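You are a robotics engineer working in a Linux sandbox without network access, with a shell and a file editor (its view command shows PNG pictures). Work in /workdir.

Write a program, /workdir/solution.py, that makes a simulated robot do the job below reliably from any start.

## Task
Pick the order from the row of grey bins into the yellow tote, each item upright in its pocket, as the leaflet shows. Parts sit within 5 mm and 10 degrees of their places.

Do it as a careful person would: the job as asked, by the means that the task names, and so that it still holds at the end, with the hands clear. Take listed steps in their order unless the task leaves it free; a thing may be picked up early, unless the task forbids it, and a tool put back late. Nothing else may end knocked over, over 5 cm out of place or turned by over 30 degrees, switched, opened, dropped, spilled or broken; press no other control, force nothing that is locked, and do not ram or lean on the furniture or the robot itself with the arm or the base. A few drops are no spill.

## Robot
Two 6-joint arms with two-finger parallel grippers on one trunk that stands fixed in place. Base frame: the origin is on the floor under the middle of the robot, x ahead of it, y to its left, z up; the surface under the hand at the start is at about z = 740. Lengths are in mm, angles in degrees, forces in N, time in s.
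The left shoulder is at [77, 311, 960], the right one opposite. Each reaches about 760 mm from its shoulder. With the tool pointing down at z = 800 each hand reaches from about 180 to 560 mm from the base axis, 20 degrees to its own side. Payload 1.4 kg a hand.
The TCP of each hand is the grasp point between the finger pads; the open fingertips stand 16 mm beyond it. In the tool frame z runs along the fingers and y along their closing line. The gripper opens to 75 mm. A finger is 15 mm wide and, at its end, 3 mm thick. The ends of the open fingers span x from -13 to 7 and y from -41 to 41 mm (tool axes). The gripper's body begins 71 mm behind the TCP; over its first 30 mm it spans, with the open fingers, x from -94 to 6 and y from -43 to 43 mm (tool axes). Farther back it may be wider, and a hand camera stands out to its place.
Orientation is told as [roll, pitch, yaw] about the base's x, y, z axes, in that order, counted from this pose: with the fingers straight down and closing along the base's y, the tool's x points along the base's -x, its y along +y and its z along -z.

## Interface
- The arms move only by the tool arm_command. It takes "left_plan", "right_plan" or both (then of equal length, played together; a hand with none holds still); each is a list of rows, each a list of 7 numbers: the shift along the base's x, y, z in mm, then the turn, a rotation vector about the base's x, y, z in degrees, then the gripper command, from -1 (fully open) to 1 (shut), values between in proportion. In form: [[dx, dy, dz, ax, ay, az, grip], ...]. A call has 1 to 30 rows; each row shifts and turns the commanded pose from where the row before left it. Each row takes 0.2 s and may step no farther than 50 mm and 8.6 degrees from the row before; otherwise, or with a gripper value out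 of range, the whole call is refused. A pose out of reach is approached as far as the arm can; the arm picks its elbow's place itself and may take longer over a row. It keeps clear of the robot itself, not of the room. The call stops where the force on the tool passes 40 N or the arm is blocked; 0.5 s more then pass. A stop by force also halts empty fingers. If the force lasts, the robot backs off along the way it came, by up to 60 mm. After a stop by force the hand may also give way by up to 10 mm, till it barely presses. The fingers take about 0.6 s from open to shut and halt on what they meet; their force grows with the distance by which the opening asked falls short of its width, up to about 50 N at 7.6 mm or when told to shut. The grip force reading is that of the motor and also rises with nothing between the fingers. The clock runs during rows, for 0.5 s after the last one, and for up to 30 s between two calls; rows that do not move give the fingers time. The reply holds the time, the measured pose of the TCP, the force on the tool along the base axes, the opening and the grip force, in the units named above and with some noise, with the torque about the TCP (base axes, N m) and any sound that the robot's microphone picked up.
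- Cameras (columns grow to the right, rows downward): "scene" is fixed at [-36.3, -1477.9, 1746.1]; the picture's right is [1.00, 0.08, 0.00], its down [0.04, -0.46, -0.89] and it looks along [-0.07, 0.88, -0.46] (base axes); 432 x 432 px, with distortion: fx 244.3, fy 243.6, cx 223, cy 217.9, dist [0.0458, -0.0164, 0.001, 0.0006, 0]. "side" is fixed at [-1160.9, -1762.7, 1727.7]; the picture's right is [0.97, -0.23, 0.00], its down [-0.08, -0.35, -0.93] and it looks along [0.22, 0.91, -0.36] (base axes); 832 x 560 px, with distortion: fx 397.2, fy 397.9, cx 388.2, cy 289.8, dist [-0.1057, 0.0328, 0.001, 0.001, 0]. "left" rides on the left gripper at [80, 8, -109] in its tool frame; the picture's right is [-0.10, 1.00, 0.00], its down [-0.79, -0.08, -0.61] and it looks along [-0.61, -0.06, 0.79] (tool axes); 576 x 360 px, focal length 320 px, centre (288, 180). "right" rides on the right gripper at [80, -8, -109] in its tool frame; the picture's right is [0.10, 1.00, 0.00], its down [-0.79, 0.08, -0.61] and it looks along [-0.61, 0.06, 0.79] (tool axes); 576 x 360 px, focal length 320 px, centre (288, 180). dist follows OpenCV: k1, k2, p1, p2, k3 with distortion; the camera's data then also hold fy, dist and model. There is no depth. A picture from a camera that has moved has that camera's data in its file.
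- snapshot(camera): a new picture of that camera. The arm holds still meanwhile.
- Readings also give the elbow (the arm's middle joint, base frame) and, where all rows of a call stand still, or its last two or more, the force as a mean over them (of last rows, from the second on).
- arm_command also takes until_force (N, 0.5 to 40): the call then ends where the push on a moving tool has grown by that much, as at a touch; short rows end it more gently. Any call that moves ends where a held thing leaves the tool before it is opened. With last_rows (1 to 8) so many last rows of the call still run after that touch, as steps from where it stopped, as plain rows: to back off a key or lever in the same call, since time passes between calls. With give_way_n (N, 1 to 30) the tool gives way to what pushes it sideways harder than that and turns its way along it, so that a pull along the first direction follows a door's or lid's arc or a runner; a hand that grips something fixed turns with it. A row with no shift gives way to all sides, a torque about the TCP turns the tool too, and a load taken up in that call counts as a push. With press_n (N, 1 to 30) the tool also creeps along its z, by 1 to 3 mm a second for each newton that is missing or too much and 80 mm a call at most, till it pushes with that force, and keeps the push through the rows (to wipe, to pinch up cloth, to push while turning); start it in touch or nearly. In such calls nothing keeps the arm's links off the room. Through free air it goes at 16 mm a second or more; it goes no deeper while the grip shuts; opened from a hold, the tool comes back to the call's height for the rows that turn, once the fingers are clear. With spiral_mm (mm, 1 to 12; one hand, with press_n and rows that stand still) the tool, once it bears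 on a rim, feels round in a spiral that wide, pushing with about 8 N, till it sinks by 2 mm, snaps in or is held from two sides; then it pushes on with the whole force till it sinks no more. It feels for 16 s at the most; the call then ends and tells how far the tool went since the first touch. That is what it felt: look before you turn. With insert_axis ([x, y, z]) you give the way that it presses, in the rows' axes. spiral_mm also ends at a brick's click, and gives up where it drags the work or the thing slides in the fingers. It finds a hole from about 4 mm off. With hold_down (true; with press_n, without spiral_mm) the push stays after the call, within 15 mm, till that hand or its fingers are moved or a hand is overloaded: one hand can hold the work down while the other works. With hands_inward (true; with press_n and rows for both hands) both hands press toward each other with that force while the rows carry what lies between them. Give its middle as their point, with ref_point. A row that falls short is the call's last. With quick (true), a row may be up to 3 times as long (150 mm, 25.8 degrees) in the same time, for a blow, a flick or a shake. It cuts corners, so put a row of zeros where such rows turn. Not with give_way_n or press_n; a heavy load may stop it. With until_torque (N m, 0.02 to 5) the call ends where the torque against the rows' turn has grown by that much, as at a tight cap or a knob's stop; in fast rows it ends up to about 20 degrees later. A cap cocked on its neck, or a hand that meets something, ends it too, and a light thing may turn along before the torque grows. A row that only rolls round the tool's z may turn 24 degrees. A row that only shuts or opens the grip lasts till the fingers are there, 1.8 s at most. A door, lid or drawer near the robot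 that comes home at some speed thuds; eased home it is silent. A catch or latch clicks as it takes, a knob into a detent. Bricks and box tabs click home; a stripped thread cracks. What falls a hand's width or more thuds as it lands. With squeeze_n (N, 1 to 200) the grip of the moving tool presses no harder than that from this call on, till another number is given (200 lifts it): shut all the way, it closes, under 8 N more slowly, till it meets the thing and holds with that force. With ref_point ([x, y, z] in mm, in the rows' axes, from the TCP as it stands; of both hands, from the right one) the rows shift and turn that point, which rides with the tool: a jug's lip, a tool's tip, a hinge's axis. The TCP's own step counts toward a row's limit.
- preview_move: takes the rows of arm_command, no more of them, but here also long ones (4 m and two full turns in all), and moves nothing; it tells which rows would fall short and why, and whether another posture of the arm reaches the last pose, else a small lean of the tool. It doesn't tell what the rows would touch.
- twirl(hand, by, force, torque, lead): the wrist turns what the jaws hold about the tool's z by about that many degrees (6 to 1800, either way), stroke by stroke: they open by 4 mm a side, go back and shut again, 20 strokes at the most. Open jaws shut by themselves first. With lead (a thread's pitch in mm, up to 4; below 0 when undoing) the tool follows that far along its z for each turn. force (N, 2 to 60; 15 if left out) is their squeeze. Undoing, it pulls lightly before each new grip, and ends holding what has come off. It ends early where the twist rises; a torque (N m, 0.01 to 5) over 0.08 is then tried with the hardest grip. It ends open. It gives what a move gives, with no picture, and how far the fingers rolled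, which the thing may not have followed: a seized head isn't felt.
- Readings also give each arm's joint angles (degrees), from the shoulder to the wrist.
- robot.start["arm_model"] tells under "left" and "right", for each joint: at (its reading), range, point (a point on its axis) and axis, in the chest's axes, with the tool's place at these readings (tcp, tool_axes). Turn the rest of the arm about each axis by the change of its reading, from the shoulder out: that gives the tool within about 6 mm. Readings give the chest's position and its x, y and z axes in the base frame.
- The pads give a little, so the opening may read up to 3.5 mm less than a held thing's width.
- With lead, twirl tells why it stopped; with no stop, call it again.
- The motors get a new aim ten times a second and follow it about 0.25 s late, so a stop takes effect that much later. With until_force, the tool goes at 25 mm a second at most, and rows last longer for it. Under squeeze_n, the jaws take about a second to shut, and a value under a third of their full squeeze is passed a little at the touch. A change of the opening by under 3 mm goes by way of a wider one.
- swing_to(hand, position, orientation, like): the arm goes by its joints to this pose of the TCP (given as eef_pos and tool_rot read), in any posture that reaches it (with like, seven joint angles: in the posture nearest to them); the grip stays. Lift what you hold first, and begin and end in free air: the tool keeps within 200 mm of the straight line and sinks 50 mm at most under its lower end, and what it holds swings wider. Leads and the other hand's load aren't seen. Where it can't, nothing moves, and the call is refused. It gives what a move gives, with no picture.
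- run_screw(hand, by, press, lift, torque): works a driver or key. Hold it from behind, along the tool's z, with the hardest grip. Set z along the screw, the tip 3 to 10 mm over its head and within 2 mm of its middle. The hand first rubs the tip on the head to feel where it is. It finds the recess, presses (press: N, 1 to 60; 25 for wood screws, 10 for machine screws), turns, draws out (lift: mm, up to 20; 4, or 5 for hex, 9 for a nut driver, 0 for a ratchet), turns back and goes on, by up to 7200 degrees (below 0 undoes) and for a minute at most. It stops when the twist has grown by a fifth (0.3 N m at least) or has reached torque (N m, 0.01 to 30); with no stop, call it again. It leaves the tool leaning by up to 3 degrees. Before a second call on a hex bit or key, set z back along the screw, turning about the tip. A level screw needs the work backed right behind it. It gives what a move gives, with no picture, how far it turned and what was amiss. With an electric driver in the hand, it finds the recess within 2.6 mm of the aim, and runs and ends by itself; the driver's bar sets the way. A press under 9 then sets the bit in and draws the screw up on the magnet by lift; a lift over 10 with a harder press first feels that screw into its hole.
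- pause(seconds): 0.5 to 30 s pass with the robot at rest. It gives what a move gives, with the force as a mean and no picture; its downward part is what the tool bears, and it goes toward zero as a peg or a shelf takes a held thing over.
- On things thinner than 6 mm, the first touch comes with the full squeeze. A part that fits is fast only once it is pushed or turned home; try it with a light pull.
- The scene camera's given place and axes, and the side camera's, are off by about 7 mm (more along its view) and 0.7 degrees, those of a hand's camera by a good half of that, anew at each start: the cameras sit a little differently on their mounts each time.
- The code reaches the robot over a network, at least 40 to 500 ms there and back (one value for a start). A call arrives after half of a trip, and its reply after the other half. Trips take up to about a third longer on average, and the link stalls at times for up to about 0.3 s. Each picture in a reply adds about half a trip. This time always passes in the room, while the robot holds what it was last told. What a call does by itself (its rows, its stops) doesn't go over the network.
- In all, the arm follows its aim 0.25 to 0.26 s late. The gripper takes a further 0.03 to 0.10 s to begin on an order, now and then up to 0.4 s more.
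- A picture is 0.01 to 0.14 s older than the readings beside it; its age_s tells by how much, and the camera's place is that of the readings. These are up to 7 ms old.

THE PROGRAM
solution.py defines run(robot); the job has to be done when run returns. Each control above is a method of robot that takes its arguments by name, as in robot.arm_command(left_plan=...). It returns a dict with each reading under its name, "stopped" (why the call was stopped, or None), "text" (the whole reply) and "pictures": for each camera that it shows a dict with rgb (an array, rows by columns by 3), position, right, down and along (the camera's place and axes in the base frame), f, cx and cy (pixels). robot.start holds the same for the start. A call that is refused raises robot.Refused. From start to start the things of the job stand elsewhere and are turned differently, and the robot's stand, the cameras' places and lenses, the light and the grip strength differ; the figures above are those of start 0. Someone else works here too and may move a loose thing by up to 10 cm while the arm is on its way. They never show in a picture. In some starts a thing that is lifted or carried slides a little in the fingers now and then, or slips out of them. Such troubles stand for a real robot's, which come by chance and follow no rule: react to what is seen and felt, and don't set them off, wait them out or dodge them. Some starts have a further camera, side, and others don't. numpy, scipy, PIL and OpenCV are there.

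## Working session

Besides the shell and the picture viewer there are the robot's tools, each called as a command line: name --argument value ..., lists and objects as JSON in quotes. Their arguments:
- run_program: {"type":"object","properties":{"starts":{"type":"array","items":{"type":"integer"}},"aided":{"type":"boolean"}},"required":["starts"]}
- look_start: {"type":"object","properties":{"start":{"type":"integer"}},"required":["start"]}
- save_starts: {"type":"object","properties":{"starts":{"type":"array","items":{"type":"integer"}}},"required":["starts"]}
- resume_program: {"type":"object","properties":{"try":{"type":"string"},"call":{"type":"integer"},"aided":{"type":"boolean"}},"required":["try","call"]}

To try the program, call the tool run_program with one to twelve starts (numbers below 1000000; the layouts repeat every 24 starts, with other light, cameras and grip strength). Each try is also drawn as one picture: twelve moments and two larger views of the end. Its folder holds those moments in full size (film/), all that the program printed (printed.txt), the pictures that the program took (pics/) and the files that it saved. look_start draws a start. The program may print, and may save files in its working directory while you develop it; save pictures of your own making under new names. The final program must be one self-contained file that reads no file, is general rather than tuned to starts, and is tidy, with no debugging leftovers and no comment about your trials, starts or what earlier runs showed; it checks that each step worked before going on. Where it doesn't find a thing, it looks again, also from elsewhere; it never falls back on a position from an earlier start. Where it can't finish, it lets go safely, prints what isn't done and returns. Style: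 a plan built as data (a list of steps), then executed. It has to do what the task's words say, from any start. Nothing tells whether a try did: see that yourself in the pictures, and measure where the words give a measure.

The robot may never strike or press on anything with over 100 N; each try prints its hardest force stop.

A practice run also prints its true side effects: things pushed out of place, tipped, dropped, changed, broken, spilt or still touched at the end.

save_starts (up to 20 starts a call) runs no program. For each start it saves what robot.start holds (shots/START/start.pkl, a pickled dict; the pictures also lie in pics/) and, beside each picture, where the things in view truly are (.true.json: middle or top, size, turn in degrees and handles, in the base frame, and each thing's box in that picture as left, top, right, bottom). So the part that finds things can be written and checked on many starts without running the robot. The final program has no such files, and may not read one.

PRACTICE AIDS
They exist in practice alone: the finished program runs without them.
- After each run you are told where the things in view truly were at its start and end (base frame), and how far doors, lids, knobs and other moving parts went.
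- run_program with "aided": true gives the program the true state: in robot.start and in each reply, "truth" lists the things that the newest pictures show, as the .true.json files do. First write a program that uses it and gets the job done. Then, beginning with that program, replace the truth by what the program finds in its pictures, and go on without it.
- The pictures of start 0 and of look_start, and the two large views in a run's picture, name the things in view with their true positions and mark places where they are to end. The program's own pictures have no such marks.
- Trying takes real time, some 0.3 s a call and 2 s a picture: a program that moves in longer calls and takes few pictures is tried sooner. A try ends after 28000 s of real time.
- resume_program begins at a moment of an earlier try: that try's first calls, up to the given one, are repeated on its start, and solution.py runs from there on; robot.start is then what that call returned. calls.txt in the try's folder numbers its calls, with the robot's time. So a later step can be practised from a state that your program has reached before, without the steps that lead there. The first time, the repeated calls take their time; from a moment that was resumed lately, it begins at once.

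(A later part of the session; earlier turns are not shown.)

```bash
cd /workdir && cat src/d_plan.py src/e_job.py
```

```text
# ---------------------------------------------------------------------------------------------
# Choosing grips
# ---------------------------------------------------------------------------------------------

HOVER = 40.0                    # how far above its goal the tool is aimed
PICK_PLAY = (22.0, 14.0)        # what the opening may exceed the width by, to take a thing
RELEASE_PLAY = 9.0
RELEASE_RISES = (0.0, 7.0, 14.0)    # how far above a pocket's floor a thing may be let go
REGRIP_COST = 10.0

Grip = namedtuple("Grip", "lean depth quarter")
# A way to stand at a thing: the tool's pose, the fingers' opening, and what speaks against it.
Stance = namedtuple("Stance", "cost tool opening rise")


@dataclass
class Load:
    """What a hand holds; hold is the tool's pose in the thing's frame."""
    thing: Thing
    hold: np.ndarray
    width: float


def hand_spheres(opening, side):
    """Centres and radii, in the tool frame, of spheres that cover the hand and its fingers' way."""
    camera = shift(88.5, 9 * side, -120) @ turn(1, -37.5)
    corners = np.array([(x, y, z) for x in (-9, 9) for y in (-9, 9) for z in (-9, 9)], float)
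    spheres = [(*corner, 7) for corner in carry(camera, corners)]
    spheres += [(65, 9 * side, -124, 12), (40, 9 * side, -125, 12), (-20, 0, -150, 48)]
    spheres += [(x, y, z, 4) for x, z in ((8, -64), (-25, -64), (8, -100)) for y in range(-60, 61, 20)]
    for z, back, thickness in zip(FINGER_Z, FINGER_BACK, FINGER_THICKNESS):
        outer = opening / 2 + FINGER_PAD + thickness
        points = [(x, outer) for x in np.linspace(FINGER_FRONT, max(back, -30), 4)]
        if z > -35:
            points += [(x, y) for x in (FINGER_FRONT, back)[:1 + (z > 0)]
                       for y in np.linspace(opening / 2 - 10, outer, 3, endpoint=False)]
        spheres += [(x, sign * y, z, 0) for x, y in points for sign in (-1, 1)]
    spheres = np.array(spheres, float)
    return spheres[:, :3], spheres[:, 3]


def clearance(arm, tools, opening, obstacles):
    """The hand's distance from the nearest obstacle, at each of these poses."""
    centres, radii = hand_spheres(opening, arm.side)
    points = carry(tools, centres)
    middles = carry(tools, np.array([[30.0, 0.0, -55.0]]))[:, 0, :2]
    nearest = (points[..., 2] - radii - TABLE).min(-1)
    for thing in obstacles:
        near = np.linalg.norm(middles - thing.xy, axis=1) < 125 + np.hypot(*thing.kind.half)
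        if near.any():
            distance = (solid_distance(thing, points[near]) - radii).min(-1)
            nearest[near] = np.minimum(nearest[near], distance)
    return nearest


def pose_costs(arm, tools, opening, obstacles):
    """How bad each tool pose is, for its joints and its clearance; infinite if it won't do."""
    costs = np.full(len(tools), np.inf)
    room = np.where(tools[:, 1, 3] * arm.side > -260, arm.joint_room(tools), 0.0)
    able = np.flatnonzero(room > 1.5)
    room[able] = np.minimum(room[able], arm.joint_room(shift(z=HOVER) @ tools[able]) + 1.0)
    able = np.flatnonzero(room > 1.5)
    if len(able):
        free = np.minimum(clearance(arm, tools[able], opening, obstacles), arm.body_room(tools[able]) + 4.0)
        wrist_side = arm.joints_for(tools[able])[:, 4]
        costs[able] = np.where(free > 1.0, 12 * np.exp(-free / 3) + 4 * np.exp(-room[able] / 6)
                               + (wrist_side / 45) ** 2, np.inf)
    return costs


def period_of(kind):
    """The least turn about its own axis that leaves a thing's shape as it is; fine steps if round."""
    return 10.0 if kind.round else 90.0 if kind.half[0] == kind.half[1] else 180.0


def stances(arm, kind, poses, holds, width, obstacles, purpose):
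    """The best stance for each pose of a thing and each hold, to "take", "insert" or "stand" it."""
    if purpose == "take":
        options = [(0.0, min(width + play, FULL_OPENING), 1.5 * rank) for rank, play in enumerate(PICK_PLAY)]
    else:
        options = [(rise, width + RELEASE_PLAY, rise / 3) for rise in RELEASE_RISES if purpose == "insert" or not rise]
    spins = turn(2, np.arange(0.0, 360.0, period_of(kind)))
    tools = poses[:, None, None] @ spins @ holds[:, None]
    costs = np.concatenate([pose_costs(arm, (shift(z=rise) @ tools).reshape(-1, 4, 4), opening, obstacles)
                            .reshape(tools.shape[:3]) + extra for rise, opening, extra in options], -1)
    option, spin = np.divmod(costs.argmin(-1), len(spins))
    rises, openings, _ = np.array(options).T[:, option]
    tools = np.take_along_axis(tools, spin[..., None, None, None], 2)[:, :, 0]
    return Stance(costs.min(-1), shift(z=rises) @ tools, openings, rises)


def stance(arm, kind, pose, hold, width, obstacles, purpose):
    return Stance(*(part[0, 0] for part in stances(arm, kind, pose[None], hold[None], width, obstacles, purpose)))


def grips_for(kind):
    quarters = (0, 90) if period_of(kind) == 180 else (0,)
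    return [Grip(lean, depth, quarter) for quarter in quarters for lean in range(0, 71, 5) for depth in (6, 12, 18, 25)]


def width_in(kind, grip):
    return 2.0 * kind.half[1 if grip.quarter == 0 else 0]


def hold_of(kind, grip):
    return tool_pose(0.0, 0.0, kind.height - grip.depth, grip.quarter, grip.lean)


def grip_costs(arms, kind, poses, obstacles, purpose, wanted=True):
    """The cost of each wanted grip of each arm at each of these poses of a thing."""
    grips = grips_for(kind)
    costs = np.full((len(poses), len(arms), len(grips)), np.inf)
    own = np.array([(grip.lean / 85) ** 2 + 0.6 * np.exp((12 - grip.depth) / 4) for grip in grips])
    for arm, its_costs, its_wanted in zip(arms, costs.swapaxes(0, 1), np.broadcast_to(wanted, costs.shape[1:])):
        for quarter in (0, 90):
            chosen = [index for index, grip in enumerate(grips) if grip.quarter == quarter and its_wanted[index]]
            if chosen:
                holds = np.array([hold_of(kind, grips[index]) for index in chosen])
                width = width_in(kind, grips[chosen[0]])
                its_costs[:, chosen] = stances(arm, kind, poses, holds, width, obstacles, purpose).cost
    return costs + own


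def free_spots(kind, surface, obstacles):
    """Poses where a thing can stand for a while, within the known part of the table."""
    places = table_grid(25.0).reshape(-1, 2)
    places = places[[cv2.pointPolygonTest(surface, tuple(place), True) > 25 for place in places]]
    points = np.c_[places, np.full(len(places), TABLE + 25)]
    gap = np.min([solid_distance(thing, points) if thing.kind is not BIN else
                  abs(outline_distance(BIN, carry(inverse(thing.pose), points)) + BIN_WALL / 2) - BIN_WALL / 2
                  for thing in obstacles], 0)
    yaws = (0.0,) if kind.round else np.arange(0.0, period_of(kind), 15.0)
    return np.array([grounded(Thing(kind, standing(*place, TABLE, yaw)), obstacles)
                     for place in places[gap > np.hypot(*kind.half) + 12] for yaw in yaws])


# ---------------------------------------------------------------------------------------------
# The steps
# ---------------------------------------------------------------------------------------------

# Views of the whole table: inward heading, distance from the first joint's axis, height, lean.
SURVEY_VIEWS = ((-35, 280, 1020, 6), (-15, 380, 1020, 14), (-8, 240, 1000, 0),
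                (10, 380, 1020, 14), (18, 260, 1000, 0), (42, 300, 1010, 5))
# Views of the tote, to calibrate on: distance short of its middle, height, lean, inward twist.
TOTE_VIEWS = ((130, 935, 12, -20), (90, 905, 30, 10), (130, 895, 45, -20), (200, 910, 58, 0))

ANYWHERE_NEAR = np.array([30, 30, 20, 5, 5, 5.0])
TOTE_SPREAD = np.array([15, 15, 1.5, 0.3, 0.3, 4])
CLOSE_SPREAD = np.array([3, 3, 2, 0.3, 0.3, 0.5])
AIM_SPREAD = np.array([5, 5, 1.5, 0.3, 0.3, 3])
SLIDE_SPREAD = np.array([5, 1.5, 5, 0.5, 4, 0.7])
MOST_PULL = 44.0
TRIES = 6


class Job:
    """What is known of the table, and the steps that change it."""

    def __init__(self, robot):
        self.arms = [Arm(robot, "left"), Arm(robot, "right")]
        self.tote = None
        self.tote_home = None
        self.surface = None
        self.world = []
        self.asides = cycle((0.0, 9.0, -8.0))

    def without(self, thing):
        return [other for other in self.world if other is not thing]

    def loose(self, kind):
        return [thing for thing in self.world if thing.kind is kind and not thing.pocket]

    def empty_pockets(self, kind):
        """The farthest comes first, as the hand has to reach over the nearer ones."""
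        filled = {thing.pocket for thing in self.world}
        pockets = [pocket for pocket, its_kind in POCKETS.items() if its_kind is kind and pocket not in filled]
        return sorted(pockets, key=lambda pocket: -pocket_pose(self.tote.pose, pocket)[0, 3])

    def place_tote(self, pose):
        self.tote.pose = pose
        for thing in self.world:
            if thing.pocket:
                thing.pose = pocket_pose(pose, thing.pocket)

    def park(self, arms):
        for arm in arms:
            inward, *rest = SURVEY_VIEWS[0]
            goal = arm.polar_pose(-arm.side * inward, *rest)
            if np.linalg.norm(arm.pose[:3, 3] - goal[:3, 3]) > 30:
                arm.travel(goal)

    def make_way_for(self, arm):
        self.park([other for other in self.arms if other is not arm])

    # ----- Looking -----

    def sweep(self):
        """Pictures of the whole table from both hands, each time from other headings."""
        pictures, aside = [], next(self.asides)
        for arm in self.arms:
            self.make_way_for(arm)
            arm.rise()
            arm.opening = 0.0
            for inward, *rest in SURVEY_VIEWS:
                arm.travel(arm.polar_pose(-arm.side * (inward + aside), *rest))
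                pictures.append(arm.look())
        return pictures

    def tote_view(self, arm, back, z, lean, twist):
        heading, distance = arm.bearing(self.tote.xy)
        poses = np.array([arm.polar_pose(heading, distance - back - more, z, lean, -arm.side * twist)
                          for more in range(0, 250, 5)])
        return poses[np.minimum(arm.joint_room(poses), 6.0).argmax()]

    def calibrate_arm(self, arm, sightings, fingers):
        """Add this arm's views of the tote and of its fingers to the sightings, and calibrate."""
        self.make_way_for(arm)
        arm.opening = FULL_OPENING
        for view in TOTE_VIEWS:
            arm.travel(self.tote_view(arm, *view))
            picture = arm.look()
            fingers += sight_fingers(picture)
            if any(sighting.picture.arm is arm for sighting in sightings):
                fit = trace(picture, self.tote, [], ANYWHERE_NEAR, 25)
            else:
                tilts = [(roll, pitch) for roll in range(-6, 7, 3) for pitch in range(-6, 10, 3)]
                _, pose = spot_tote(picture, tilts, self.tote.xy)
                fit = max((trace(picture, Thing(TOTE, pose @ turn(2, flip)), [], ANYWHERE_NEAR, 10)
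                           for flip in (0, 180)), key=lambda fit: fit.match)
                if fit.match < 0.8 or sightings and abs(wrap(yaw_of(fit.pose) - self.tote.yaw)) > 20:
                    raise Failure(f"the {arm.name} camera does not make out the tote")
                if not sightings:
                    self.tote.pose = standing(*fit.pose[:2, 3], TABLE, yaw_of(fit.pose))
            if fit.match > 0.7 and len(fit.sighting.points) > 100:
                sightings.append(fit.sighting)
                calibrate(self.arms, self.tote, sightings, fingers)

    def get_bearings(self):
        """Find the tote, calibrate both arms on it, and find what else stands on the table."""
        pictures = self.sweep()
        score, pose = max(map(spot_tote, pictures), key=lambda spotted: spotted[0])
        if score < 0.15:
            raise Failure("the tote is not to be seen")
        self.tote, sightings = Thing(TOTE, pose), []
        fingers = [sighting for arm in self.arms for sighting in sight_fingers(arm.first_picture)]
        for arm in reversed(self.arms):
            self.calibrate_arm(arm, sightings, fingers)
        for picture in pictures:
            fit = trace(picture, self.tote, [], ANYWHERE_NEAR, 15)
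            if fit.match > 0.8 and len(fit.sighting.points) > 120:
                sightings.append(fit.sighting)
        calibrate(self.arms, self.tote, sightings, fingers)
        errors = [np.median(abs(misses(sighting, inverse(sighting.picture.camera) @ self.tote.pose)))
                  for sighting in sightings]
        if max(errors) > 1.5:
            raise Failure("the views of the tote do not agree")
        self.tote_home = self.tote.xy.copy()
        self.take_stock(pictures)
        corners = [carry(thing.pose, outline(thing.kind, 20.0)[0])[:, :2] for thing in self.world]
        self.surface = cv2.convexHull(np.concatenate(corners).astype(np.float32))

    def take_stock(self, pictures):
        """Find the bins, and all goods that are not in their pockets yet."""
        self.world = [self.tote] + [thing for thing in self.world if thing.pocket]
        self.world += find_bins(pictures, self.tote)
        wanted = {**{kind: len(self.empty_pockets(kind)) for kind in ORDERED_GOODS}, **dict.fromkeys(OTHER_GOODS, 1)}
        self.world += find_goods(wanted, pictures, self.world)

    def look_again(self):
        pictures = self.sweep()
        arm = self.arms[1]
        arm.travel(arm.view_of(self.tote.pose[:3, 3]))
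        self.find_tote(arm.look())
        self.take_stock(pictures)

    def count_goods(self):
        """Everything that the order needs has to be found before the hands go among the goods."""
        for looks_left in (2, 1, 0):
            missing = [kind.name for kind in ORDERED_GOODS if len(self.loose(kind)) < len(self.empty_pockets(kind))]
            if not missing:
                return
            if looks_left:
                self.look_again()
        raise Failure("not found: " + ", ".join(missing))

    def in_the_way(self, picture):
        """What may hide something in a picture: the things on the table, and the load."""
        load = picture.arm.load
        return self.world + ([Thing(load.thing.kind, picture.tool @ inverse(load.hold))] if load else [])

    def find_tote(self, picture):
        """Bring the tote's place up to date; it may have been moved."""
        known = standing(*self.tote.xy, TABLE, self.tote.yaw)
        self.place_tote(known)
        fit = trace(picture, self.tote, self.in_the_way(picture), TOTE_SPREAD, 10)
        if fit.match < 0.7:
            _, pose = spot_tote(picture, around=self.tote.xy)
            if pose is not None:
                self.place_tote(pose @ turn(2, 180.0 * (abs(wrap(yaw_of(pose) - self.tote.yaw)) > 90)))
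                fit = max(fit, trace(picture, self.tote, self.in_the_way(picture), TOTE_SPREAD, 15),
                          key=lambda fit: fit.match)
        self.place_tote(fit.pose if fit.match > 0.6 else known)
        if fit.match <= 0.6:
            raise Failure("the tote does not show well enough")

    def find_again(self, arm, thing):
        """Bring a thing's place up to date; if it has been moved, search around."""
        arm.travel(arm.view_of(thing.pose[:3, 3] + 70 * UP))
        pictures = [arm.look()]
        known, others = thing.xy.copy(), self.without(thing)
        for twist in (25.0, -25.0, None):
            found = find_goods({thing.kind: 1}, pictures, others, known, 160.0)
            if found:
                thing.pose = min(found, key=lambda other: np.linalg.norm(other.xy - known)).pose
                return
            if twist:
                arm.travel(shift(z=40.0) @ arm.view_of(thing.pose[:3, 3] + 70 * UP, twist, 10.0))
                pictures.append(arm.look())
        self.world.remove(thing)
        raise Failure(f"the {thing.kind.name} is no longer where it was")

    def check_load(self, arm, picture):
        """Measure how the load sits in the fingers; it may have slid."""
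        load, tool = arm.load, picture.tool
        fit = trace(picture, Thing(load.thing.kind, tool @ inverse(load.hold)), [], SLIDE_SPREAD, 12, tool)
        if fit.match > 0.4:
            load.hold = inverse(fit.pose) @ tool

    # ----- Deciding -----

    def onward_costs(self, kind, pocket, obstacles):
        """Free spots to change the grip at, and the cost of going on from each to the pocket."""
        insert = grip_costs(self.arms, kind, pocket_pose(self.tote.pose, pocket)[None], obstacles, "insert")[0]
        spots = free_spots(kind, self.surface, obstacles)
        easiest = insert <= np.sort(insert, axis=None)[7]
        onward = grip_costs(self.arms, kind, spots, obstacles, "take", easiest & np.isfinite(insert)) + insert
        onward = onward.min((1, 2))
        best = np.argsort(onward)[:np.clip(np.isfinite(onward).sum(), 1, 200)]
        return spots[best], onward[best]

    def choose_thing(self, kind):
        """The thing for the next pocket, such that the rest of its kind have good ways too."""
        things, pockets = self.loose(kind), self.empty_pockets(kind)
        inserts = grip_costs(self.arms, kind, np.array([pocket_pose(self.tote.pose, pocket) for pocket in pockets]),
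                             self.world, "insert")
        takes = [grip_costs(self.arms, kind, thing.pose[None], self.without(thing), "take")[0] for thing in things]
        costs = np.array([[min((take + insert).min(), take.min() + insert.min() + REGRIP_COST, 1e3)
                           for take in takes] for insert in inserts])
        costs[0] *= 1.5
        rows, columns = linear_sum_assignment(costs)
        return things[columns[0]], pockets[rows[0]]

    def choose_grip(self, thing, pocket):
        """The arm and the grip that bring the thing into the pocket, or else to a spot on the way."""
        kind, others = thing.kind, self.without(thing)
        take = grip_costs(self.arms, kind, thing.pose[None], others, "take")[0]
        insert = grip_costs(self.arms, kind, pocket_pose(self.tote.pose, pocket)[None], others, "insert")[0]
        costs = take + insert
        if costs.min() > take.min() + insert.min() + REGRIP_COST:
            spots, onward = self.onward_costs(kind, pocket, others)
            wanted = np.isfinite(take) & [grip.depth == 18 and grip.lean % 10 == 0 for grip in grips_for(kind)]
            stand = grip_costs(self.arms, kind, spots, others, "stand", wanted | (take == take.min()))
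            costs = np.minimum(costs, take + (stand + onward[:, None, None]).min(0) + REGRIP_COST / 2)
        if not np.isfinite(costs.min()):
            raise Failure(f"there is no way to bring the {kind.name} into its pocket")
        arm, grip = np.unravel_index(costs.argmin(), costs.shape)
        return self.arms[arm], grips_for(kind)[grip], (take + insert)[arm, grip] == costs.min()

    # ----- Handling -----

    def take(self, arm, thing, grip):
        kind, others = thing.kind, self.without(thing)
        hold, width = hold_of(kind, grip), width_in(kind, grip)
        plan = stance(arm, kind, thing.pose, hold, width, others, "take")
        hover = at_height(plan.tool, max(plan.tool[2, 3] + HOVER, thing.pose[2, 3] + kind.height + 24))
        arm.opening = plan.opening
        arm.travel(hover)
        fit = trace(arm.look(), thing, others, AIM_SPREAD, 15)
        if fit.match < 0.35 or np.linalg.norm(fit.pose[:2, 3] - thing.xy) > 10:
            raise Failure(f"the {kind.name} is not where it was seen")
        seen = standing(*fit.pose[:3, 3], yaw_of(fit.pose))
        goal = seen @ inverse(thing.pose) @ plan.tool
        arm.settle(at_height(goal, hover[2, 3]), 1.5)
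        if arm.feel_to(goal) > 6.0:
            raise Failure(f"the hand met something on its way to the {kind.name}")
        arm.settle(goal, 1.2)
        arm.set_fingers(0.0)
        if not -4.0 < arm.reading("width") - width < 0.5:
            arm.set_fingers(plan.opening)
            raise Failure(f"the fingers did not close on the {kind.name}")
        spun = seen @ turn(2, yaw_of(inverse(seen) @ goal @ inverse(hold)))
        offset = six_of(inverse(arm.pose) @ spun @ hold) * (1, 0, 1, 0, 1, 0)
        arm.load = Load(thing, hold @ inverse(nudge(offset)), width)
        self.world.remove(thing)
        arm.rise()

    def let_go(self, arm, opening):
        """Open the fingers and draw back a little; gives the thing, where it was left."""
        load, arm.load = arm.load, None
        load.thing.pose = arm.pose @ inverse(load.hold)
        self.world.append(load.thing)
        arm.set_fingers(opening)
        arm.go(arm.line(shift(z=HOVER + 5) @ arm.pose))
        return load.thing

    def stand_aside(self, arm, pocket):
        """Stand the load on a free spot, if possible one from which the pocket can be reached."""
        load, kind = arm.load, arm.load.thing.kind
        for spots, onward in (self.onward_costs(kind, pocket, self.world), (free_spots(kind, self.surface, self.world), 0)):
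            plans = stances(arm, kind, spots, load.hold[None], load.width, self.world, "stand")
            costs = plans.cost[:, 0] + onward
            if np.isfinite(costs.min()):
                break
        else:
            raise Failure(f"there is no free spot for the {kind.name}")
        best = costs.argmin()
        foot = plans.tool[best, 0] @ inverse(load.hold)
        arm.travel(shift(z=HOVER) @ foot @ load.hold)
        self.check_load(arm, arm.look())
        arm.settle(shift(z=12.0) @ foot @ load.hold, 1.5)
        arm.feel_to(shift(z=-4.0) @ foot @ load.hold)
        thing = self.let_go(arm, plans.opening[best, 0])
        thing.pose = grounded(thing, self.world)
        arm.rise()

    def insert(self, arm, pocket):
        """Put the load into the pocket; tells whether that could be done with this grip."""
        load, kind = arm.load, arm.load.thing.kind
        aim = (pocket_pose(self.tote.pose, pocket)[:3, 3] + self.tote.pose[:3, 3]) / 2 + 30 * UP
        arm.travel(arm.view_of(aim, least_lean=10.0))
        picture = arm.look()
        self.check_load(arm, picture)
        self.find_tote(picture)
        plan = stance(arm, kind, pocket_pose(self.tote.pose, pocket), load.hold, load.width, self.world, "insert")
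        if not np.isfinite(plan.cost):
            return False
        seat = inverse(self.tote.pose) @ shift(z=-plan.rise) @ plan.tool @ inverse(load.hold)
        arm.travel(shift(z=HOVER + 4) @ self.tote.pose @ seat @ load.hold)
        for _ in range(2):
            picture = arm.look()
            self.check_load(arm, picture)
            fit = trace(picture, self.tote, self.in_the_way(picture), CLOSE_SPREAD, 6)
            goal = (fit.pose if fit.match > 0.7 else self.tote.pose) @ seat @ load.hold
            arm.settle(shift(z=HOVER - 4) @ goal)
            if arm.feel_to(shift(z=19.0) @ goal) < 6.0:
                arm.feel_to(at_height(arm.pose, goal[2, 3] + plan.rise - 1.5))
                if arm.pose[2, 3] - goal[2, 3] < plan.rise + 5.0:
                    thing = self.let_go(arm, plan.opening)
                    thing.pose, thing.pocket = pocket_pose(self.tote.pose, pocket), pocket
                    return True
            arm.go(arm.line(shift(z=HOVER + 4) @ goal))
        arm.rise()
        return False

    def sits_right(self, thing, picture):
        fit = trace(picture, thing, self.world, AIM_SPREAD * (1, 1, 3, 6, 6, 1), 10)
        return fit.match > 0.3 and apart(middle_of(Thing(thing.kind, fit.pose)), middle_of(thing)) < 10

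    def fill(self, kind):
        """Bring one thing of this kind into its pocket."""
        for _ in range(3):
            if not self.loose(kind):
                self.look_again()
            if not self.loose(kind):
                raise Failure(f"no {kind.name} is to be seen")
            thing, pocket = self.choose_thing(kind)
            looker = min(self.arms, key=lambda arm: arm.bearing(thing.xy)[1])
            self.make_way_for(looker)
            looker.rise()
            looker.opening = FULL_OPENING
            self.find_again(looker, thing)
            arm, grip, direct = self.choose_grip(thing, pocket)
            self.make_way_for(arm)
            self.take(arm, thing, grip)
            if direct and self.insert(arm, pocket):
                if not self.sits_right(thing, arm.look()):
                    print("doubt about", kind.name)
                arm.rise()
                return
            self.stand_aside(arm, pocket)
        raise Failure(f"the {kind.name} does not get into its pocket")

    def recover(self):
        """Put down whatever is held, and lift the hands."""
        for arm in self.arms:
            if arm.load:
                arm.rise()
                self.stand_aside(arm, self.empty_pockets(arm.load.thing.kind)[0])
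            arm.rise()

    def clear_hands(self):
        self.park(self.arms)


Step = namedtuple("Step", "text action arguments")


def build_plan():
    plan = [Step("find the tote and the goods", Job.get_bearings, ()),
            Step("count the goods", Job.count_goods, ())]
    for kind, pockets in LEAFLET:
        plan += [Step(f"put {kind.name} {number + 1} into its pocket", Job.fill, (kind,))
                 for number in range(len(pockets))]
    return plan + [Step("take the hands clear", Job.clear_hands, ())]


def run(robot):
    job = Job(robot)
    for step in build_plan():
        for _ in range(3):
            try:
                step.action(job, *step.arguments)
                break
            except (Failure, robot.Refused) as trouble:
                print(f"{step.text}: {trouble}")
                job.recover()
        else:
            print(f"NOT DONE: {step.text}")
```

```bash
cd /workdir && cat hooks.py build.sh judge.py lg.sh pics.py dev.py t28.py ed.py; ls runs
```

```text
# ===== development hooks (not part of the final program) =====
import pickle as _pk, time as _time, traceback as _tb, sys as _sys
np.set_printoptions(precision=1, suppress=True, linewidth=200)
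_LOG = []; _REC = []; _ST = {'truth': {}, 'n': 0, 'pic': 0, 'clock': 0}
def _log(*a): _LOG.append(f"[{_ST['n']:3d} {_ST['clock']:5.0f}] " + ' '.join(str(x) for x in a))
class _Robot:
    def __init__(s, r): s.r = r; s.start = r.start; s.Refused = r.Refused
    def arm_command(s, **k):
        _ST['n'] += 1
        o = s.r.arm_command(**k); _ST['clock'] = o.get('clock', 0)
        extra = [l for l in o['text'].split('\n') if not l.startswith(('left_', 'right_', 'clock', 'chest')) and 'allow a turn' not in l]
        if extra or o['stopped']: _log('   reply', (o['stopped'] or str(extra))[:150])
        return o
    def snapshot(s, **k):
        _ST['n'] += 1; _ST['file'] = _ST.get('file', -1) + 1; o = s.r.snapshot(**k); _ST['last_truth'] = o.get('truth'); return o
_look = Arm.look
def _look2(s):
    n0 = _ST['n']; p = _look(s)
    if _ST['n'] > n0 + 2: _log('  shots', _ST['n'] - n0)
    _ST['pic'] += 1; p.number = _ST['pic']; p.truth = _ST['last_truth']
    _REC.append(dict(n=p.number, file=_ST['file'], call=_ST['n'], arm=s.name, joints=p.joints, flaws=s.flaws.copy(), opening=p.opening, truth=p.truth, fits=[],
                     hold=s.load and (s.load.thing.kind.name, s.load.hold.copy()), world=[(t.kind.name, t.pose.copy(), t.pocket) for t in _ST['job'].world]))
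    return p
Arm.look = _look2
_trace = trace
def trace(picture, thing, others, spread, reach, pivot=None):
    f = _trace(picture, thing, others, spread, reach, pivot); who = _sys._getframe(1).f_code.co_name
    if not who.startswith(('<list', 'confirm', 'sight_f')):
        pv = thing.pose if pivot is None else pivot
        ch = six_of(inverse(pv) @ f.pose @ inverse(thing.pose) @ pv)
        _log('  trace', who, 'pic', picture.number, thing.kind.name[:7], f'match {f.match:.2f}', 'n', len(f.sighting.points) if f.sighting else 0, 'change', ch, 'at', f.pose[:3, 3])
        _REC[picture.number - 1]['fits'].append((who, thing.kind.name, thing.pose.copy(), f.pose.copy(), f.match, pivot is not None, thing.pocket))
    return f
def _wrap(cls, name, before=None, after=None):
    if not hasattr(cls, name): return
    fn = getattr(cls, name)
    def w(s, *a, **k):
        if before: _log(name, *before(s, *a, **k))
        t = _time.process_time(); r = fn(s, *a, **k)
        if after: _log(name, *after(s, r, *a, **k), f'cpu {_time.process_time()-t:.1f}')
        return r
    setattr(cls, name, w)
def _things(w): return ' '.join(f"{t.kind.name[:3]}({t.xy[0]:.0f},{t.xy[1]:.0f},{t.yaw:.0f}|{getattr(t,'score',0):.2f})" for t in w)
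_err = lambda arm, g: (arm.name[0], 'miss', (arm.pose - g)[:3, 3], six_of(inverse(g) @ arm.pose)[3:], 'F', arm.reading('wrist_force'), 'q', arm.read_joints(arm.read_pose()).round(0))
_wrap(Job, 'take_stock', after=lambda s, r, *a: (_things(s.world),))
_wrap(Job, 'get_bearings', after=lambda s, r: ('\n', *(str(a.flaws.round(2).tolist()) + '\n' for a in s.arms)))
_wrap(Job, 'fill', before=lambda s, k, *a: ('=========', k.name, *a))
_wrap(Job, 'find_again', after=lambda s, r, arm, t: (arm.name, _things([t])))
_wrap(Job, 'choose_grip', after=lambda s, r, t, p: (p, r[0].name, *r[1:]))
_wrap(Job, 'stand_aside', after=lambda s, r, *a: (_things(s.world[-1:]),))
_wrap(Job, 'insert', after=lambda s, r, *a: (r,))
_wrap(Arm, 'settle', after=lambda s, r, g, *a: _err(s, g))
_wrap(Arm, 'feel_to', after=lambda s, r, g, *a, **k: ('near' if r < 4 else f'SHORT {r:.0f}', *_err(s, g)))
_wrap(Arm, 'set_fingers', after=lambda s, r, o: (s.name[0], o, s.reading('width'), s.reading('finger_force')))
_stance = stance
def stance(*a):
    r = _stance(*a); _log('  stance', a[-1], f'cost {r.cost:.1f} open {r.opening} rise {r.rise}', r.tool[:3, 3], f'hd {yaw_of(r.tool @ turn(1, 180)):.0f} lean {180 - tilt_of(r.tool):.0f}',
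                          'clear', clearance(a[0], r.tool[None], r.opening, a[5]), 'room', a[0].joint_room(r.tool).round(1)); return r
_init = Job.__init__
def _init2(s, robot): _init(s, robot); _ST['job'] = s
Job.__init__ = _init2
_print = print
def print(*a): _log('PRINT', *a); _print(*a)
_run = run
def run(robot):
    try: _run(_Robot(robot))
    except Exception: _log(_tb.format_exc()); _print(_tb.format_exc()[-600:])
    finally:
        _log('end cpu', _time.process_time())
        open('log.txt', 'w').write('\n'.join(_LOG) + '\n')
        _pk.dump(dict(rec=_REC, mounts={a.name: a.mount for a in _ST['job'].arms}, flaws={a.name: a.flaws for a in _ST['job'].arms}), open('rec.pkl', 'wb'))
#!/bin/bash
# build.sh -> clean solution.py ; build.sh dev -> with logging hooks
cd /workdir; cat src/[a-z]_*.py > solution.py
[ "$1" = dev ] && cat hooks.py >> solution.py
python3 -m py_compile solution.py && wc -l solution.py
# judge.py NNN : one summary per try of that run number
import sys,glob,re,pickle,numpy as np
for d in sorted(glob.glob(f'/workdir/runs/{sys.argv[1]}_*'),key=lambda s:int(s.split('start')[1])):
    try: L=open(d+'/log.txt').read()
    except Exception: print(d,'no log'); continue
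    ls=L.split('\n'); rec=pickle.load(open(d+'/rec.pkl','rb'))['rec']
    print('==',d.split('/')[-1],ls[-2][:30],'in',L.count('insert True'),'asides',L.count('] stand_aside'),'shots',L.count('  shots'),'short',L.count('SHORT'),'stops',L.count('stopped in row'))
    for l in ls:
        if 'PRINT' in l or 'Error' in l or 'insert False' in l or 'out of reach' in l: print('  ',l[:160])
    known=[]
    for r in rec:
        for t in r['truth'] or []:
            c=np.array(t['centre'])
            if not any(k[0]==t['name'] and np.linalg.norm(k[1]-c)<2.5 for k in known):
                if r['n']>20 and (c[2]<800 or 'bin' in t['name'] or not r['hold']) and not(t['foot_top_z'][0]==746) and 'leaflet' not in t['name'] and abs(c[1])<700: print('   moved: pic',r['n'],'call',r['call'],'hold' if r['hold'] else '',t['name'],c.round().tolist(),t['yaw'],'tilt',t['tilt'])
                known.append((t['name'],c))
#!/bin/bash
# lg.sh RUN FROM TO [all] : compact log lines between call numbers
awk -v a=${2:-0} -v b=${3:-9999} '/^\[/{n=substr($0,2,4)+0} n>=a&&n<=b' /workdir/runs/$1/log.txt | { if [ "$4" = all ]; then cat; else grep -v "settle\|stance\|set_fingers\|feel_to near"; fi; } | sed -E 's/ cpu 0\.[0-9]$//; s/  +/ /g; s/\[ /[/g; s/ \]/]/g' | cut -c1-${W:-170}
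# pics.py RUN n1 n2 ... : the program's pictures (by picture number), turned upright
import sys,glob,cv2,numpy as np
fs=[f for f in sorted(glob.glob(f'/workdir/runs/{sys.argv[1]}/pics/*.png')) if not f.split('/')[-1].startswith('000')]
ims=[]
import pickle; rec=pickle.load(open(f'/workdir/runs/{sys.argv[1]}/rec.pkl','rb'))['rec']; fs=[fs[r.get('file',i)] for i,r in enumerate(rec)]
for n in sys.argv[2:]:
    im=cv2.convertScaleAbs(cv2.imread(fs[int(n)-1])[::-1,::-1].copy(),alpha=1.25); cv2.putText(im,n+' '+fs[int(n)-1].split('_')[-1][:-4],(4,16),0,.55,(0,255,255),2); ims.append(im)
c=2 if len(ims)>1 else 1
ims+=[0*ims[0]]*(-len(ims)%c)
cv2.imwrite('/workdir/tmp/m.png',np.vstack([np.hstack(ims[i:i+c]) for i in range(0,len(ims),c)]))
import pickle,sys,time,itertools,glob
_src=''.join(open(f).read() for f in sorted(glob.glob('/workdir/src/[a-z]_*.py')))
open('/workdir/tmp/all.py','w').write(_src)
exec(compile(_src,'/workdir/tmp/all.py','exec'))
np.set_printoptions(linewidth=220,suppress=True,precision=1)
cv2.setNumThreads(1)
T=pickle.load(open('/workdir/tmp/truth.pkl','rb'))
KN={k.name:k for k in(VITAMIN,LIGHTS,MINT,CRAYON,*OTHER_GOODS)}; KN['order tote']=TOTE
def things_of(tr):
    o=[]
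    for t in tr:
        k=BIN if 'pick bin' in t['name'] else KN.get(t['name'])
        if k: o.append(Thing(k,standing(*t['centre'][:2],t['foot_top_z'][0],t['yaw'])))
    return o
class R: pass
def load(run):
    s=int(run.split('start')[1]); r=R(); r.start=pickle.load(open(f'shots/{s}/start.pkl','rb')); arms=[Arm(r,'left'),Arm(r,'right')]
    L=pickle.load(open(f'runs/{run}/log.pkl','rb')); P=[]
    for i,l in enumerate(L):
        if l['kind']=='snap':
            arm=arms[l['hand']=='right']; arm.reply=L[i-1]; P.append(Picture(arm,l['pictures'][l['hand']]))
    return arms,P,things_of(T[s])
def show(p,thing,world,fit,held=False,size=300):
    t=Thing(thing.kind,fit.pose,thing.pocket); pts,px,n=visible_edges(p,t,[w for w in world if w is not thing],held)
    if not len(px): px=p.project(np.array([[0,0,0.],[0,0,86]]),inverse(p.camera)@t.pose)
    c=(px.min(0)+px.max(0))/2; k=size/(np.ptp(px,axis=0).max()+30); M=np.array([[-k,0,size/2+k*c[0]],[0,-k,size/2+k*c[1]]])
    im=cv2.warpAffine(np.clip(p.rgb*1.3,0,255).astype('u1'),M,(size,size),flags=cv2.INTER_CUBIC)
    for q in px: cv2.circle(im,tuple((M@[*q,1]).round().astype(int).tolist()),1,(255,0,255),-1)
    if fit.sighting:
        for q in fit.sighting.found: cv2.circle(im,tuple((M@[*q,1]).round().astype(int).tolist()),1,(0,255,255),-1)
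    cv2.putText(im,f'{fit.match:.2f}',(3,15),0,.5,(255,255,255)); return im
def sheet(ims,cols,path='/workdir/tmp/m.png'):
    ims=list(ims)+[0*ims[0]]*(-len(ims)%cols)
    cv2.imwrite(path,np.vstack([np.hstack(ims[i:i+cols]) for i in range(0,len(ims),cols)])[...,::-1])
import json
def replay(run):
    """Pictures of a hooks run; each has .rec, .world, and its arm has the flaws of that moment."""
    import copy
    d=pickle.load(open(f'/workdir/runs/{run}/rec.pkl','rb')); s=int(run.split('start')[1])
    r=R(); r.start=pickle.load(open('/workdir/shots/0/start.pkl','rb'))
    fs=[f for f in sorted(glob.glob(f'/workdir/runs/{run}/pics/*.png')) if not f.split('/')[-1].startswith('000')]
    arms={n:Arm(r,n) for n in('left','right')}
    for n,a in arms.items(): a.mount=d['mounts'][n]; a.flaws=d['flaws'][n].copy()
    def get(n):
        rec=d['rec'][n-1]; f=fs[rec.get('file',n-1)]; j=json.load(open(f[:-4]+'.json')); j['rgb']=cv2.imread(f)[...,::-1]
        p=Picture(arms[rec['arm']],j); p.joints=rec['joints']; p.opening=rec['opening']; p.rec=rec; p.number=n
        p.world=[Thing(BIN if k=='bin' else TOTE if k=='tote' else KN[k],pose,pk) for k,pose,pk in rec['world']]
        return p
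    get.d=d; get.arms=arms
    return get
def overlay(p,world=None,k=1.0):
    im=np.ascontiguousarray(np.clip(p.rgb*1.3,0,255).astype('u1'))
    for t in world or p.world:
        pts=outline(t.kind,4.0)[0]+t.kind.height*UP; v=inverse(p.camera)@t.pose
        pts=pts[carry(v,pts)[:,2]>20]
        for q in p.project(pts,v):
            if abs(q).max()<2000: cv2.circle(im,tuple(q.round().astype(int).tolist()),1,(255,0,255),-1)
    im=im[::-1,::-1].copy(); cv2.putText(im,str(p.number),(4,16),0,.55,(255,255,0),2)
    return cv2.resize(im,None,fx=k,fy=k,interpolation=cv2.INTER_AREA)
from dev import *
for s in map(int,sys.argv[1:]):
    r=R(); r.start=pickle.load(open(f'shots/{s}/start.pkl','rb')); j=Job(r); j.world=things_of(T[s]); j.tote=[t for t in j.world if t.kind is TOTE][0]
    j.surface=cv2.convexHull(np.concatenate([carry(t.pose,outline(t.kind,20.)[0])[:,:2] for t in j.world]).astype('f4')); o=[]; t0=time.time()
    for kind,ps in LEAFLET:
        for _ in ps:
            if not j.loose(kind): o.append('?'); continue
            t,p=j.choose_thing(kind); oth=j.without(t)
            tk=grip_costs(j.arms,kind,t.pose[None],oth,'take')[0]; ins=grip_costs(j.arms,kind,pocket_pose(j.tote.pose,p)[None],oth,'insert')[0]
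            try: a,g,d=j.choose_grip(t,p); i=(j.arms.index(a),grips_for(kind).index(g)); o.append(f"{a.name[0]}{g.lean}/{g.depth}{'' if d else 'R'}:{tk[i]:.0f}+{ins[i] if d else ins.min():.0f}")
            except Failure: o.append(f'FAIL:{tk.min():.0f}+{ins.min():.0f}')
            t.pocket=p; t.pose=pocket_pose(j.tote.pose,p)
    print(s,' '.join(o),f'{time.time()-t0:.0f}s',flush=True)
A,B,C,D,E='/workdir/src/a_base.py','/workdir/src/b_arm.py','/workdir/src/c_see.py','/workdir/src/d_plan.py','/workdir/src/e_job.py'
H='/workdir/hooks.py'
def sub(f,a,b):
    s=open(f).read(); assert s.count(a)==1,(f,a,s.count(a)); open(f,'w').write(s.replace(a,b))
def between(f,a,b,new):
    s=open(f).read(); assert s.count(a)==1,(f,a,s.count(a)); i=s.index(a); j=s.index(b,i+1) if b else len(s); open(f,'w').write(s[:i]+new+s[j:])
002_start1
003_start0
005_start0
005_start18
005_start4
006_start0
007_start0
008_start1
008_start10
008_start13
008_start17
008_start2
008_start3
008_start6
008_start8
009_start18
010_start0
011_start0
011_start5
012_start0
012_start18
012_start3
013_start0
014_start0
015_start0
015_start10
015_start13
015_start21
015_start3
015_start4
015_start5
015_start6
```

```bash
cd /workdir && python3 judge.py 015; tail -30 runs/015_start4/log.txt | cut -c1-220; tail -12 runs/015_start4/calls.txt | cut -c1-260
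```

```text
== 015_start0 [416   570] end cpu 31.9918715 in 9 asides 0 shots 8 short 9 stops 10
   [326   426] PRINT put mint tin 3 into its pocket: the hand met something on its way to the mint tin
   [341   455] PRINT put mint tin 3 into its pocket: the hand met something on its way to the mint tin
   [352   478] PRINT put mint tin 3 into its pocket: the mint tin is not where it was seen
   [353   480] PRINT NOT DONE: put mint tin 3 into its pocket
   moved: pic 70 call 401 hold chalk box [403.0, -341.0, 786.0] -79.0 tilt 0
== 015_start3 [381   443] end cpu 32.5638224 in 10 asides 0 shots 1 short 6 stops 0
== 015_start4 [279   340] end cpu 31.4128329 in 6 asides 0 shots 0 short 2 stops 4
   [278   334] PRINT put mint tin 2 into its pocket: the right arm did not arrive (it fell short)
== 015_start5 [313   352] end cpu 34.5367935 in 3 asides 1 shots 12 short 1 stops 0
   [ 77    75] PRINT find the tote and the goods: the views of the tote do not agree
   [272   307] insert False cpu 0.2
   [312   351] PRINT put fairy light box 1 into its pocket: the right arm did not arrive (it fell short)
   moved: pic 60 call 286  fairy light box [586.0, -286.0, 785.0] -180.0 tilt 0
== 015_start6 [458   536] end cpu 34.4135377 in 10 asides 2 shots 1 short 10 stops 6
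   [ 91   104] insert False cpu 0.2
   moved: pic 25 call 104  vitamin jar [577.0, 223.0, 783.0] -102.0 tilt 0
   moved: pic 43 call 225  fairy light box [429.0, 247.0, 789.0] 135.0 tilt 0
== 015_start10 [499   584] end cpu 35.1073536 in 10 asides 3 shots 4 short 8 stops 1
   [114   121] insert False cpu 0.7
   [352   393]    reply ['left hand out of reach, approached as far as the arm can: row 26 (row 26: joint 4 at its end (1 is at the shoulder); short by 22.0 mm and
   [352   393] PRINT put mint tin 3 into its pocket: the left arm did not arrive (it fell short)
   moved: pic 27 call 129  vitamin jar [622.0, 253.0, 783.0] -85.0 tilt 0
   moved: pic 72 call 414  crayon box [358.0, 128.0, 790.0] 61.0 tilt 0
   moved: pic 80 call 467  crayon box [384.0, -71.0, 790.0] -150.0 tilt 0
== 015_start13 [412   456] end cpu 32.8922702 in 10 asides 0 shots 7 short 9 stops 2
== 015_start21 [456   587] end cpu 33.7592165 in 10 asides 2 shots 0 short 8 stops 5
   moved: pic 66 call 371  crayon box [438.0, -47.0, 790.0] 60.0 tilt 0
   moved: pic 74 call 423  crayon box [416.0, -20.0, 790.0] -135.0 tilt 0
  File "solution.py", line 412, in go
    raise Failure(f"the {self.name} arm did not arrive ({stopped or 'it fell short'})")
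<run_path>.Failure: the right arm did not arrive (it fell short)

During handling of the above exception, another exception occurred:

Traceback (most recent call last):
  File "solution.py", line 1532, in run
    try: _run(_Robot(robot))
         ~~~~^^^^^^^^^^^^^^^
  File "solution.py", line 1462, in run
    job.recover()
    ~~~~~~~~~~~^^
  File "solution.py", line 1434, in recover
    self.stand_aside(arm, self.empty_pockets(arm.load.thing.kind)[0])
    ~~~~~~~~~~~~~~~~^^^^^^^^^^^^^^^^^^^^^^^^^^^^^^^^^^^^^^^^^^^^^^^^^
  File "solution.py", line 1505, in w
    t = _time.process_time(); r = fn(s, *a, **k)
                                  ~~^^^^^^^^^^^^
  File "solution.py", line 1364, in stand_aside
    arm.travel(shift(z=HOVER) @ foot @ load.hold)
    ~~~~~~~~~~^^^^^^^^^^^^^^^^^^^^^^^^^^^^^^^^^^^
  File "solution.py", line 442, in travel
    self.go(self.arc(at_height(goal, max(goal[2, 3], CARRY_HEIGHT))))
    ~~~~~~~^^^^^^^^^^^^^^^^^^^^^^^^^^^^^^^^^^^^^^^^^^^^^^^^^^^^^^^^^^
  File "solution.py", line 412, in go
    raise Failure(f"the {self.name} arm did not arrive ({stopped or 'it fell short'})")
<run_path>.Failure: the right arm did not arrive (it fell short)

[279   340] end cpu 31.41283299
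268 318.7 s snapshot
269 318.9 s snapshot
270 320.0 s arm_command
271 322.9 s arm_command
272 323.9 s arm_command
273 325.9 s arm_command
274 327.6 s arm_command
275 329.7 s arm_command
276 329.8 s snapshot
277 330.0 s snapshot
278 334.2 s arm_command
279 340.2 s arm_command
```

```bash
cd /workdir && ./lg.sh 015_start4 255 280 all | head -40; ./lg.sh 015_start5 255 313 all | head -60
```

```text
[255 304] feel_to near r miss [0. -0.4 1.2] [0.1 0.1 0.1] F [-4.8, -1.0, -0.9] q [18. 55. 59. 44. 15. -36.]
[256 305] reply stopped in row 2 (right hand): the force on the tool changed by as much as was asked; the commanded pose now lies on the row's line, as far along as t
[257 306] feel_to near r miss [0.1 0.2 3.5] [0. -0.1 -0.1] F [3.0, 0.8, 7.4] q [18. 56. 62. 40. 15. -36.]
[258 308] set_fingers r 53.0 52.8 0.1
[259 309] insert True
[261 309] trace sits_right pic 51 mint ti match 0.87 n 52 change [-0.1 -1.9 -1.3 -0.9 1.2 -0.] at [559.3 -125.6 744.4]
[262 311] fill ========= mint tin
[265 314] find_again right min(279,-91,-0|0.76)
[265 314] choose_grip (-2, -1) right Grip(lean=0, depth=25, quarter=0) True
[265 314] stance take cost 0.4 open 66.0 rise 0.0 [278.5 -90.6 805.] hd -10 lean 0 clear [10.3] room 50.6
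[269 319] trace take pic 53 mint ti match 0.45 n 46 change [1.7 0.9 -3.1 0. -0. 0.1] at [280.2 -89.6 740.9]
[270 320] settle r miss [-1. -0.1 -0.9] [0.2 0.2 0.] F [-3.1, -1.3, 0.5] q [38. 20. 110. 48. 2. 46.]
[271 323] feel_to near r miss [1.1 1. 1.1] [-0.2 -0.3 -0.] F [-0.8, 0.1, 1.6] q [38. 26. 115. 37. 2. 46.]
[272 324] settle r miss [-0.4 -0.5 -0.5] [0.2 -0.1 -0.] F [-2.0, -2.4, 1.0] q [38. 26. 115. 37. 1. 46.]
[273 326] set_fingers r 0.0 43.2 27.3
[277 330] trace check_load pic 54 mint ti match 0.65 n 66 change [-0.4 0. -6. -0.1 -0.7 0.1] at [469.5 -147.9 894.4]
[277 330] trace find_tote pic 54 tote match 0.89 n 219 change [0.8 0.6 -0.5 -0.1 -0.1 0.1] at [520.9 -51.5 739.5]
[277 330] stance insert cost 0.6 open 53.0 rise 0.0 [550.1 -193.1 800.] hd -86 lean 1 clear [10.4] room 22.7
[278 334] PRINT put mint tin 2 into its pocket: the right arm did not arrive (it fell short)
[279 340] Traceback (most recent call last):
 File "solution.py", line 1458, in run
 step.action(job, *step.arguments)
 ~~~~~~~~~~~^^^^^^^^^^^^^^^^^^^^^^
 File "solution.py", line 1505, in w
 t = _time.process_time(); r = fn(s, *a, **k)
 ~~^^^^^^^^^^^^
 File "solution.py", line 1421, in fill
 if direct and self.insert(arm, pocket):
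 ~~~~~~~~~~~^^^^^^^^^^^^^
 File "solution.py", line 1505, in w
 t = _time.process_time(); r = fn(s, *a, **k)
 ~~^^^^^^^^^^^^
 File "solution.py", line 1384, in insert
 arm.travel(shift(z=HOVER + 4) @ self.tote.pose @ seat @ load.hold)
 ~~~~~~~~~~^^^^^^^^^^^^^^^^^^^^^^^^^^^^^^^^^^^^^^^^^^^^^^^^^^^^^^^^
 File "solution.py", line 442, in travel
 self.go(self.arc(at_height(goal, max(goal[2, 3], CARRY_HEIGHT))))
 ~~~~~~~^^^^^^^^^^^^^^^^^^^^^^^^^^^^^^^^^^^^^^^^^^^^^^^^^^^^^^^^^^
 File "solution.py", line 412, in go
 raise Failure(f"the {self.name} arm did not arrive ({stopped or 'it fell short'})")
[255 283] stance take cost 1.4 open 66.0 rise 0.0 [346.2 87.7 816.] hd -21 lean 35 clear [8.3] room 32.5
[259 289] trace take pic 57 fairy l match 0.83 n 59 change [3.7 -4.1 -0.4 0. -0. 0.3] at [351.4 89.7 743.6]
[262 293] settle r miss [-0.1 -1. -0.5] [0.1 -0.1 -0.4] F [-0.6, -1.4, 0.8] q [63. 47. 68. 57. -35. 84.]
[263 296] feel_to near r miss [-1.6 0.5 1.7] [0.4 -0.1 -0.5] F [0.1, -0.5, 2.1] q [63. 50. 72. 51. -35. 85.]
[267 300] settle r miss [-0.6 0. 0.3] [-0.3 -0. -0.1] F [2.0, 5.0, -0.5] q [63. 49. 73. 49. -35. 84.]
[268 303] set_fingers r 0.0 42.8 26.1
[272 307] trace check_load pic 58 fairy l match 0.45 n 44 change [3.4 0.1 3.2 0.1 -9.5 -0.1] at [521. -147.4 869.3]
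[272 307] trace find_tote pic 58 tote match 0.95 n 196 change [-2.8 1.6 1.3 -0.1 -0. -0.1] at [605.9 -41.2 741.3]
[272 307] stance insert cost inf open 53.0 rise 0.0 [667. -173. 826.1] hd -82 lean 26 clear [27.5] room -85.9
[272 307] insert False
[276 311] trace check_load pic 59 fairy l match 0.81 n 72 change [5.3 0.1 11.4 -0.1 -0.2 -0.2] at [595.6 -294.8 769.3]
[279 315] settle r miss [1.1 -0.2 0.8] [0.3 -0.2 -0.1] F [-3.9, -0.4, -1.3] q [1. 45. 73. 32. -0. 3.]
[280 317] feel_to near r miss [1. -0.8 1.6] [0. 0.1 0.1] F [-0.6, 0.6, 3.8] q [1. 47. 74. 30. 0. 3.]
[281 318] set_fingers r 53.0 52.6 0.0
[283 321] stand_aside fai(596,-296,-0|0.80)
[286 322] find_again right fai(594,-295,0|0.80)
[286 322] choose_grip (2, 1) right Grip(lean=40, depth=18, quarter=0) True
[286 322] stance take cost 0.0 open 66.0 rise 0.0 [593.7 -294.7 812.] hd 0 lean 40 clear [20.] room 69.3
[291 326] shots 3
[291 326] trace take pic 61 fairy l match 0.97 n 57 change [1.1 -0.8 -1.5 -0. 0.1 -0.2] at [594.8 -295.5 738.5]
[292 328] settle r miss [0.2 0.2 -0.4] [-0.2 -0.1 -0.1] F [-2.7, -0.3, 0.6] q [1. 34. 96. 6. 0. 3.]
[293 330] feel_to near r miss [-0.5 1. -0.1] [-0.2 0.2 -0.1] F [-0.2, 0.1, 1.7] q [1. 39. 99. -1. 0. 3.]
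[293 330] settle r miss [-0.5 1. -0.1] [-0.2 0.2 -0.1] F [-0.2, 0.1, 1.7] q [1. 39. 99. -1. 0. 3.]
[294 333] set_fingers r 0.0 42.7 26.0
[298 336] trace check_load pic 62 fairy l match 0.15 n 14 change [3.3 0.1 6.5 0.1 -1.1 -0.3] at [511.4 -150.5 872.8]
[298 336] trace find_tote pic 62 tote match 0.90 n 191 change [2.2 0.5 0.2 -0.2 -0.1 -0.2] at [606.7 -43.4 740.2]
[298 336] stance insert cost 0.1 open 53.0 rise 0.0 [667.5 -174.5 818.6] hd 7 lean 40 clear [18.7] room 34.3
[302 340] trace check_load pic 63 fairy l match 0.13 n 12 change [3.4 0. -2.7 -0.1 0.9 0.1] at [668. -174.2 796.]
[302 340] trace insert pic 63 tote match 0.98 n 54 change [-0.5 -0.8 -0.6 -0. -0. 0.2] at [605.7 -42.9 739.6]
[306 345] settle r miss [9.1 1.9 4.2] [-0.1 -2. 0.] F [-0.6, -2.1, 19.5] q [13. 54. 60. 20. -3. 7.]
[307 347] feel_to SHORT 15 r miss [10.1 2.4 10.9] [0. -2.6 0.1] F [-4.5, -3.9, 27.0] q [14. 55. 62. 18. -3. 7.]
[310 348] trace check_load pic 64 fairy l match 0.20 n 18 change [6.6 0.1 -4.6 0.1 -4.9 -0.2] at [675.7 -171.2 784.]
[310 348] trace insert pic 64 tote match 0.07 n 4 change [-2.2 0.6 0.2 0. 0. 0.1] at [607. -41.1 740.4]
[312 351] PRINT put fairy light box 1 into its pocket: the right arm did not arrive (it fell short)
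[313 352] Traceback (most recent call last):
 File "solution.py", line 1458, in run
 step.action(job, *step.arguments)
 ~~~~~~~~~~~^^^^^^^^^^^^^^^^^^^^^^
 File "solution.py", line 1505, in w
 t = _time.process_time(); r = fn(s, *a, **k)
 ~~^^^^^^^^^^^^
 File "solution.py", line 1421, in fill
 if direct and self.insert(arm, pocket):
 ~~~~~~~~~~~^^^^^^^^^^^^^
 File "solution.py", line 1505, in w
 t = _time.process_time(); r = fn(s, *a, **k)
 ~~^^^^^^^^^^^^
 File "solution.py", line 1390, in insert
 arm.settle(shift(z=HOVER - 4) @ goal)
 ~~~~~~~~~~^^^^^^^^^^^^^^^^^^^^^^^^^^^
 File "solution.py", line 1505, in w
 t = _time.process_time(); r = fn(s, *a, **k)
 ~~^^^^^^^^^^^^
 File "solution.py", line 433, in settle
 self.go(self.line(goal))
 ~~~~~~~^^^^^^^^^^^^^^^^^
 File "solution.py", line 412, in go
 raise Failure(f"the {self.name} arm did not arrive ({stopped or 'it fell short'})")
<run_path>.Failure: the right arm did not arrive (it fell short)
```

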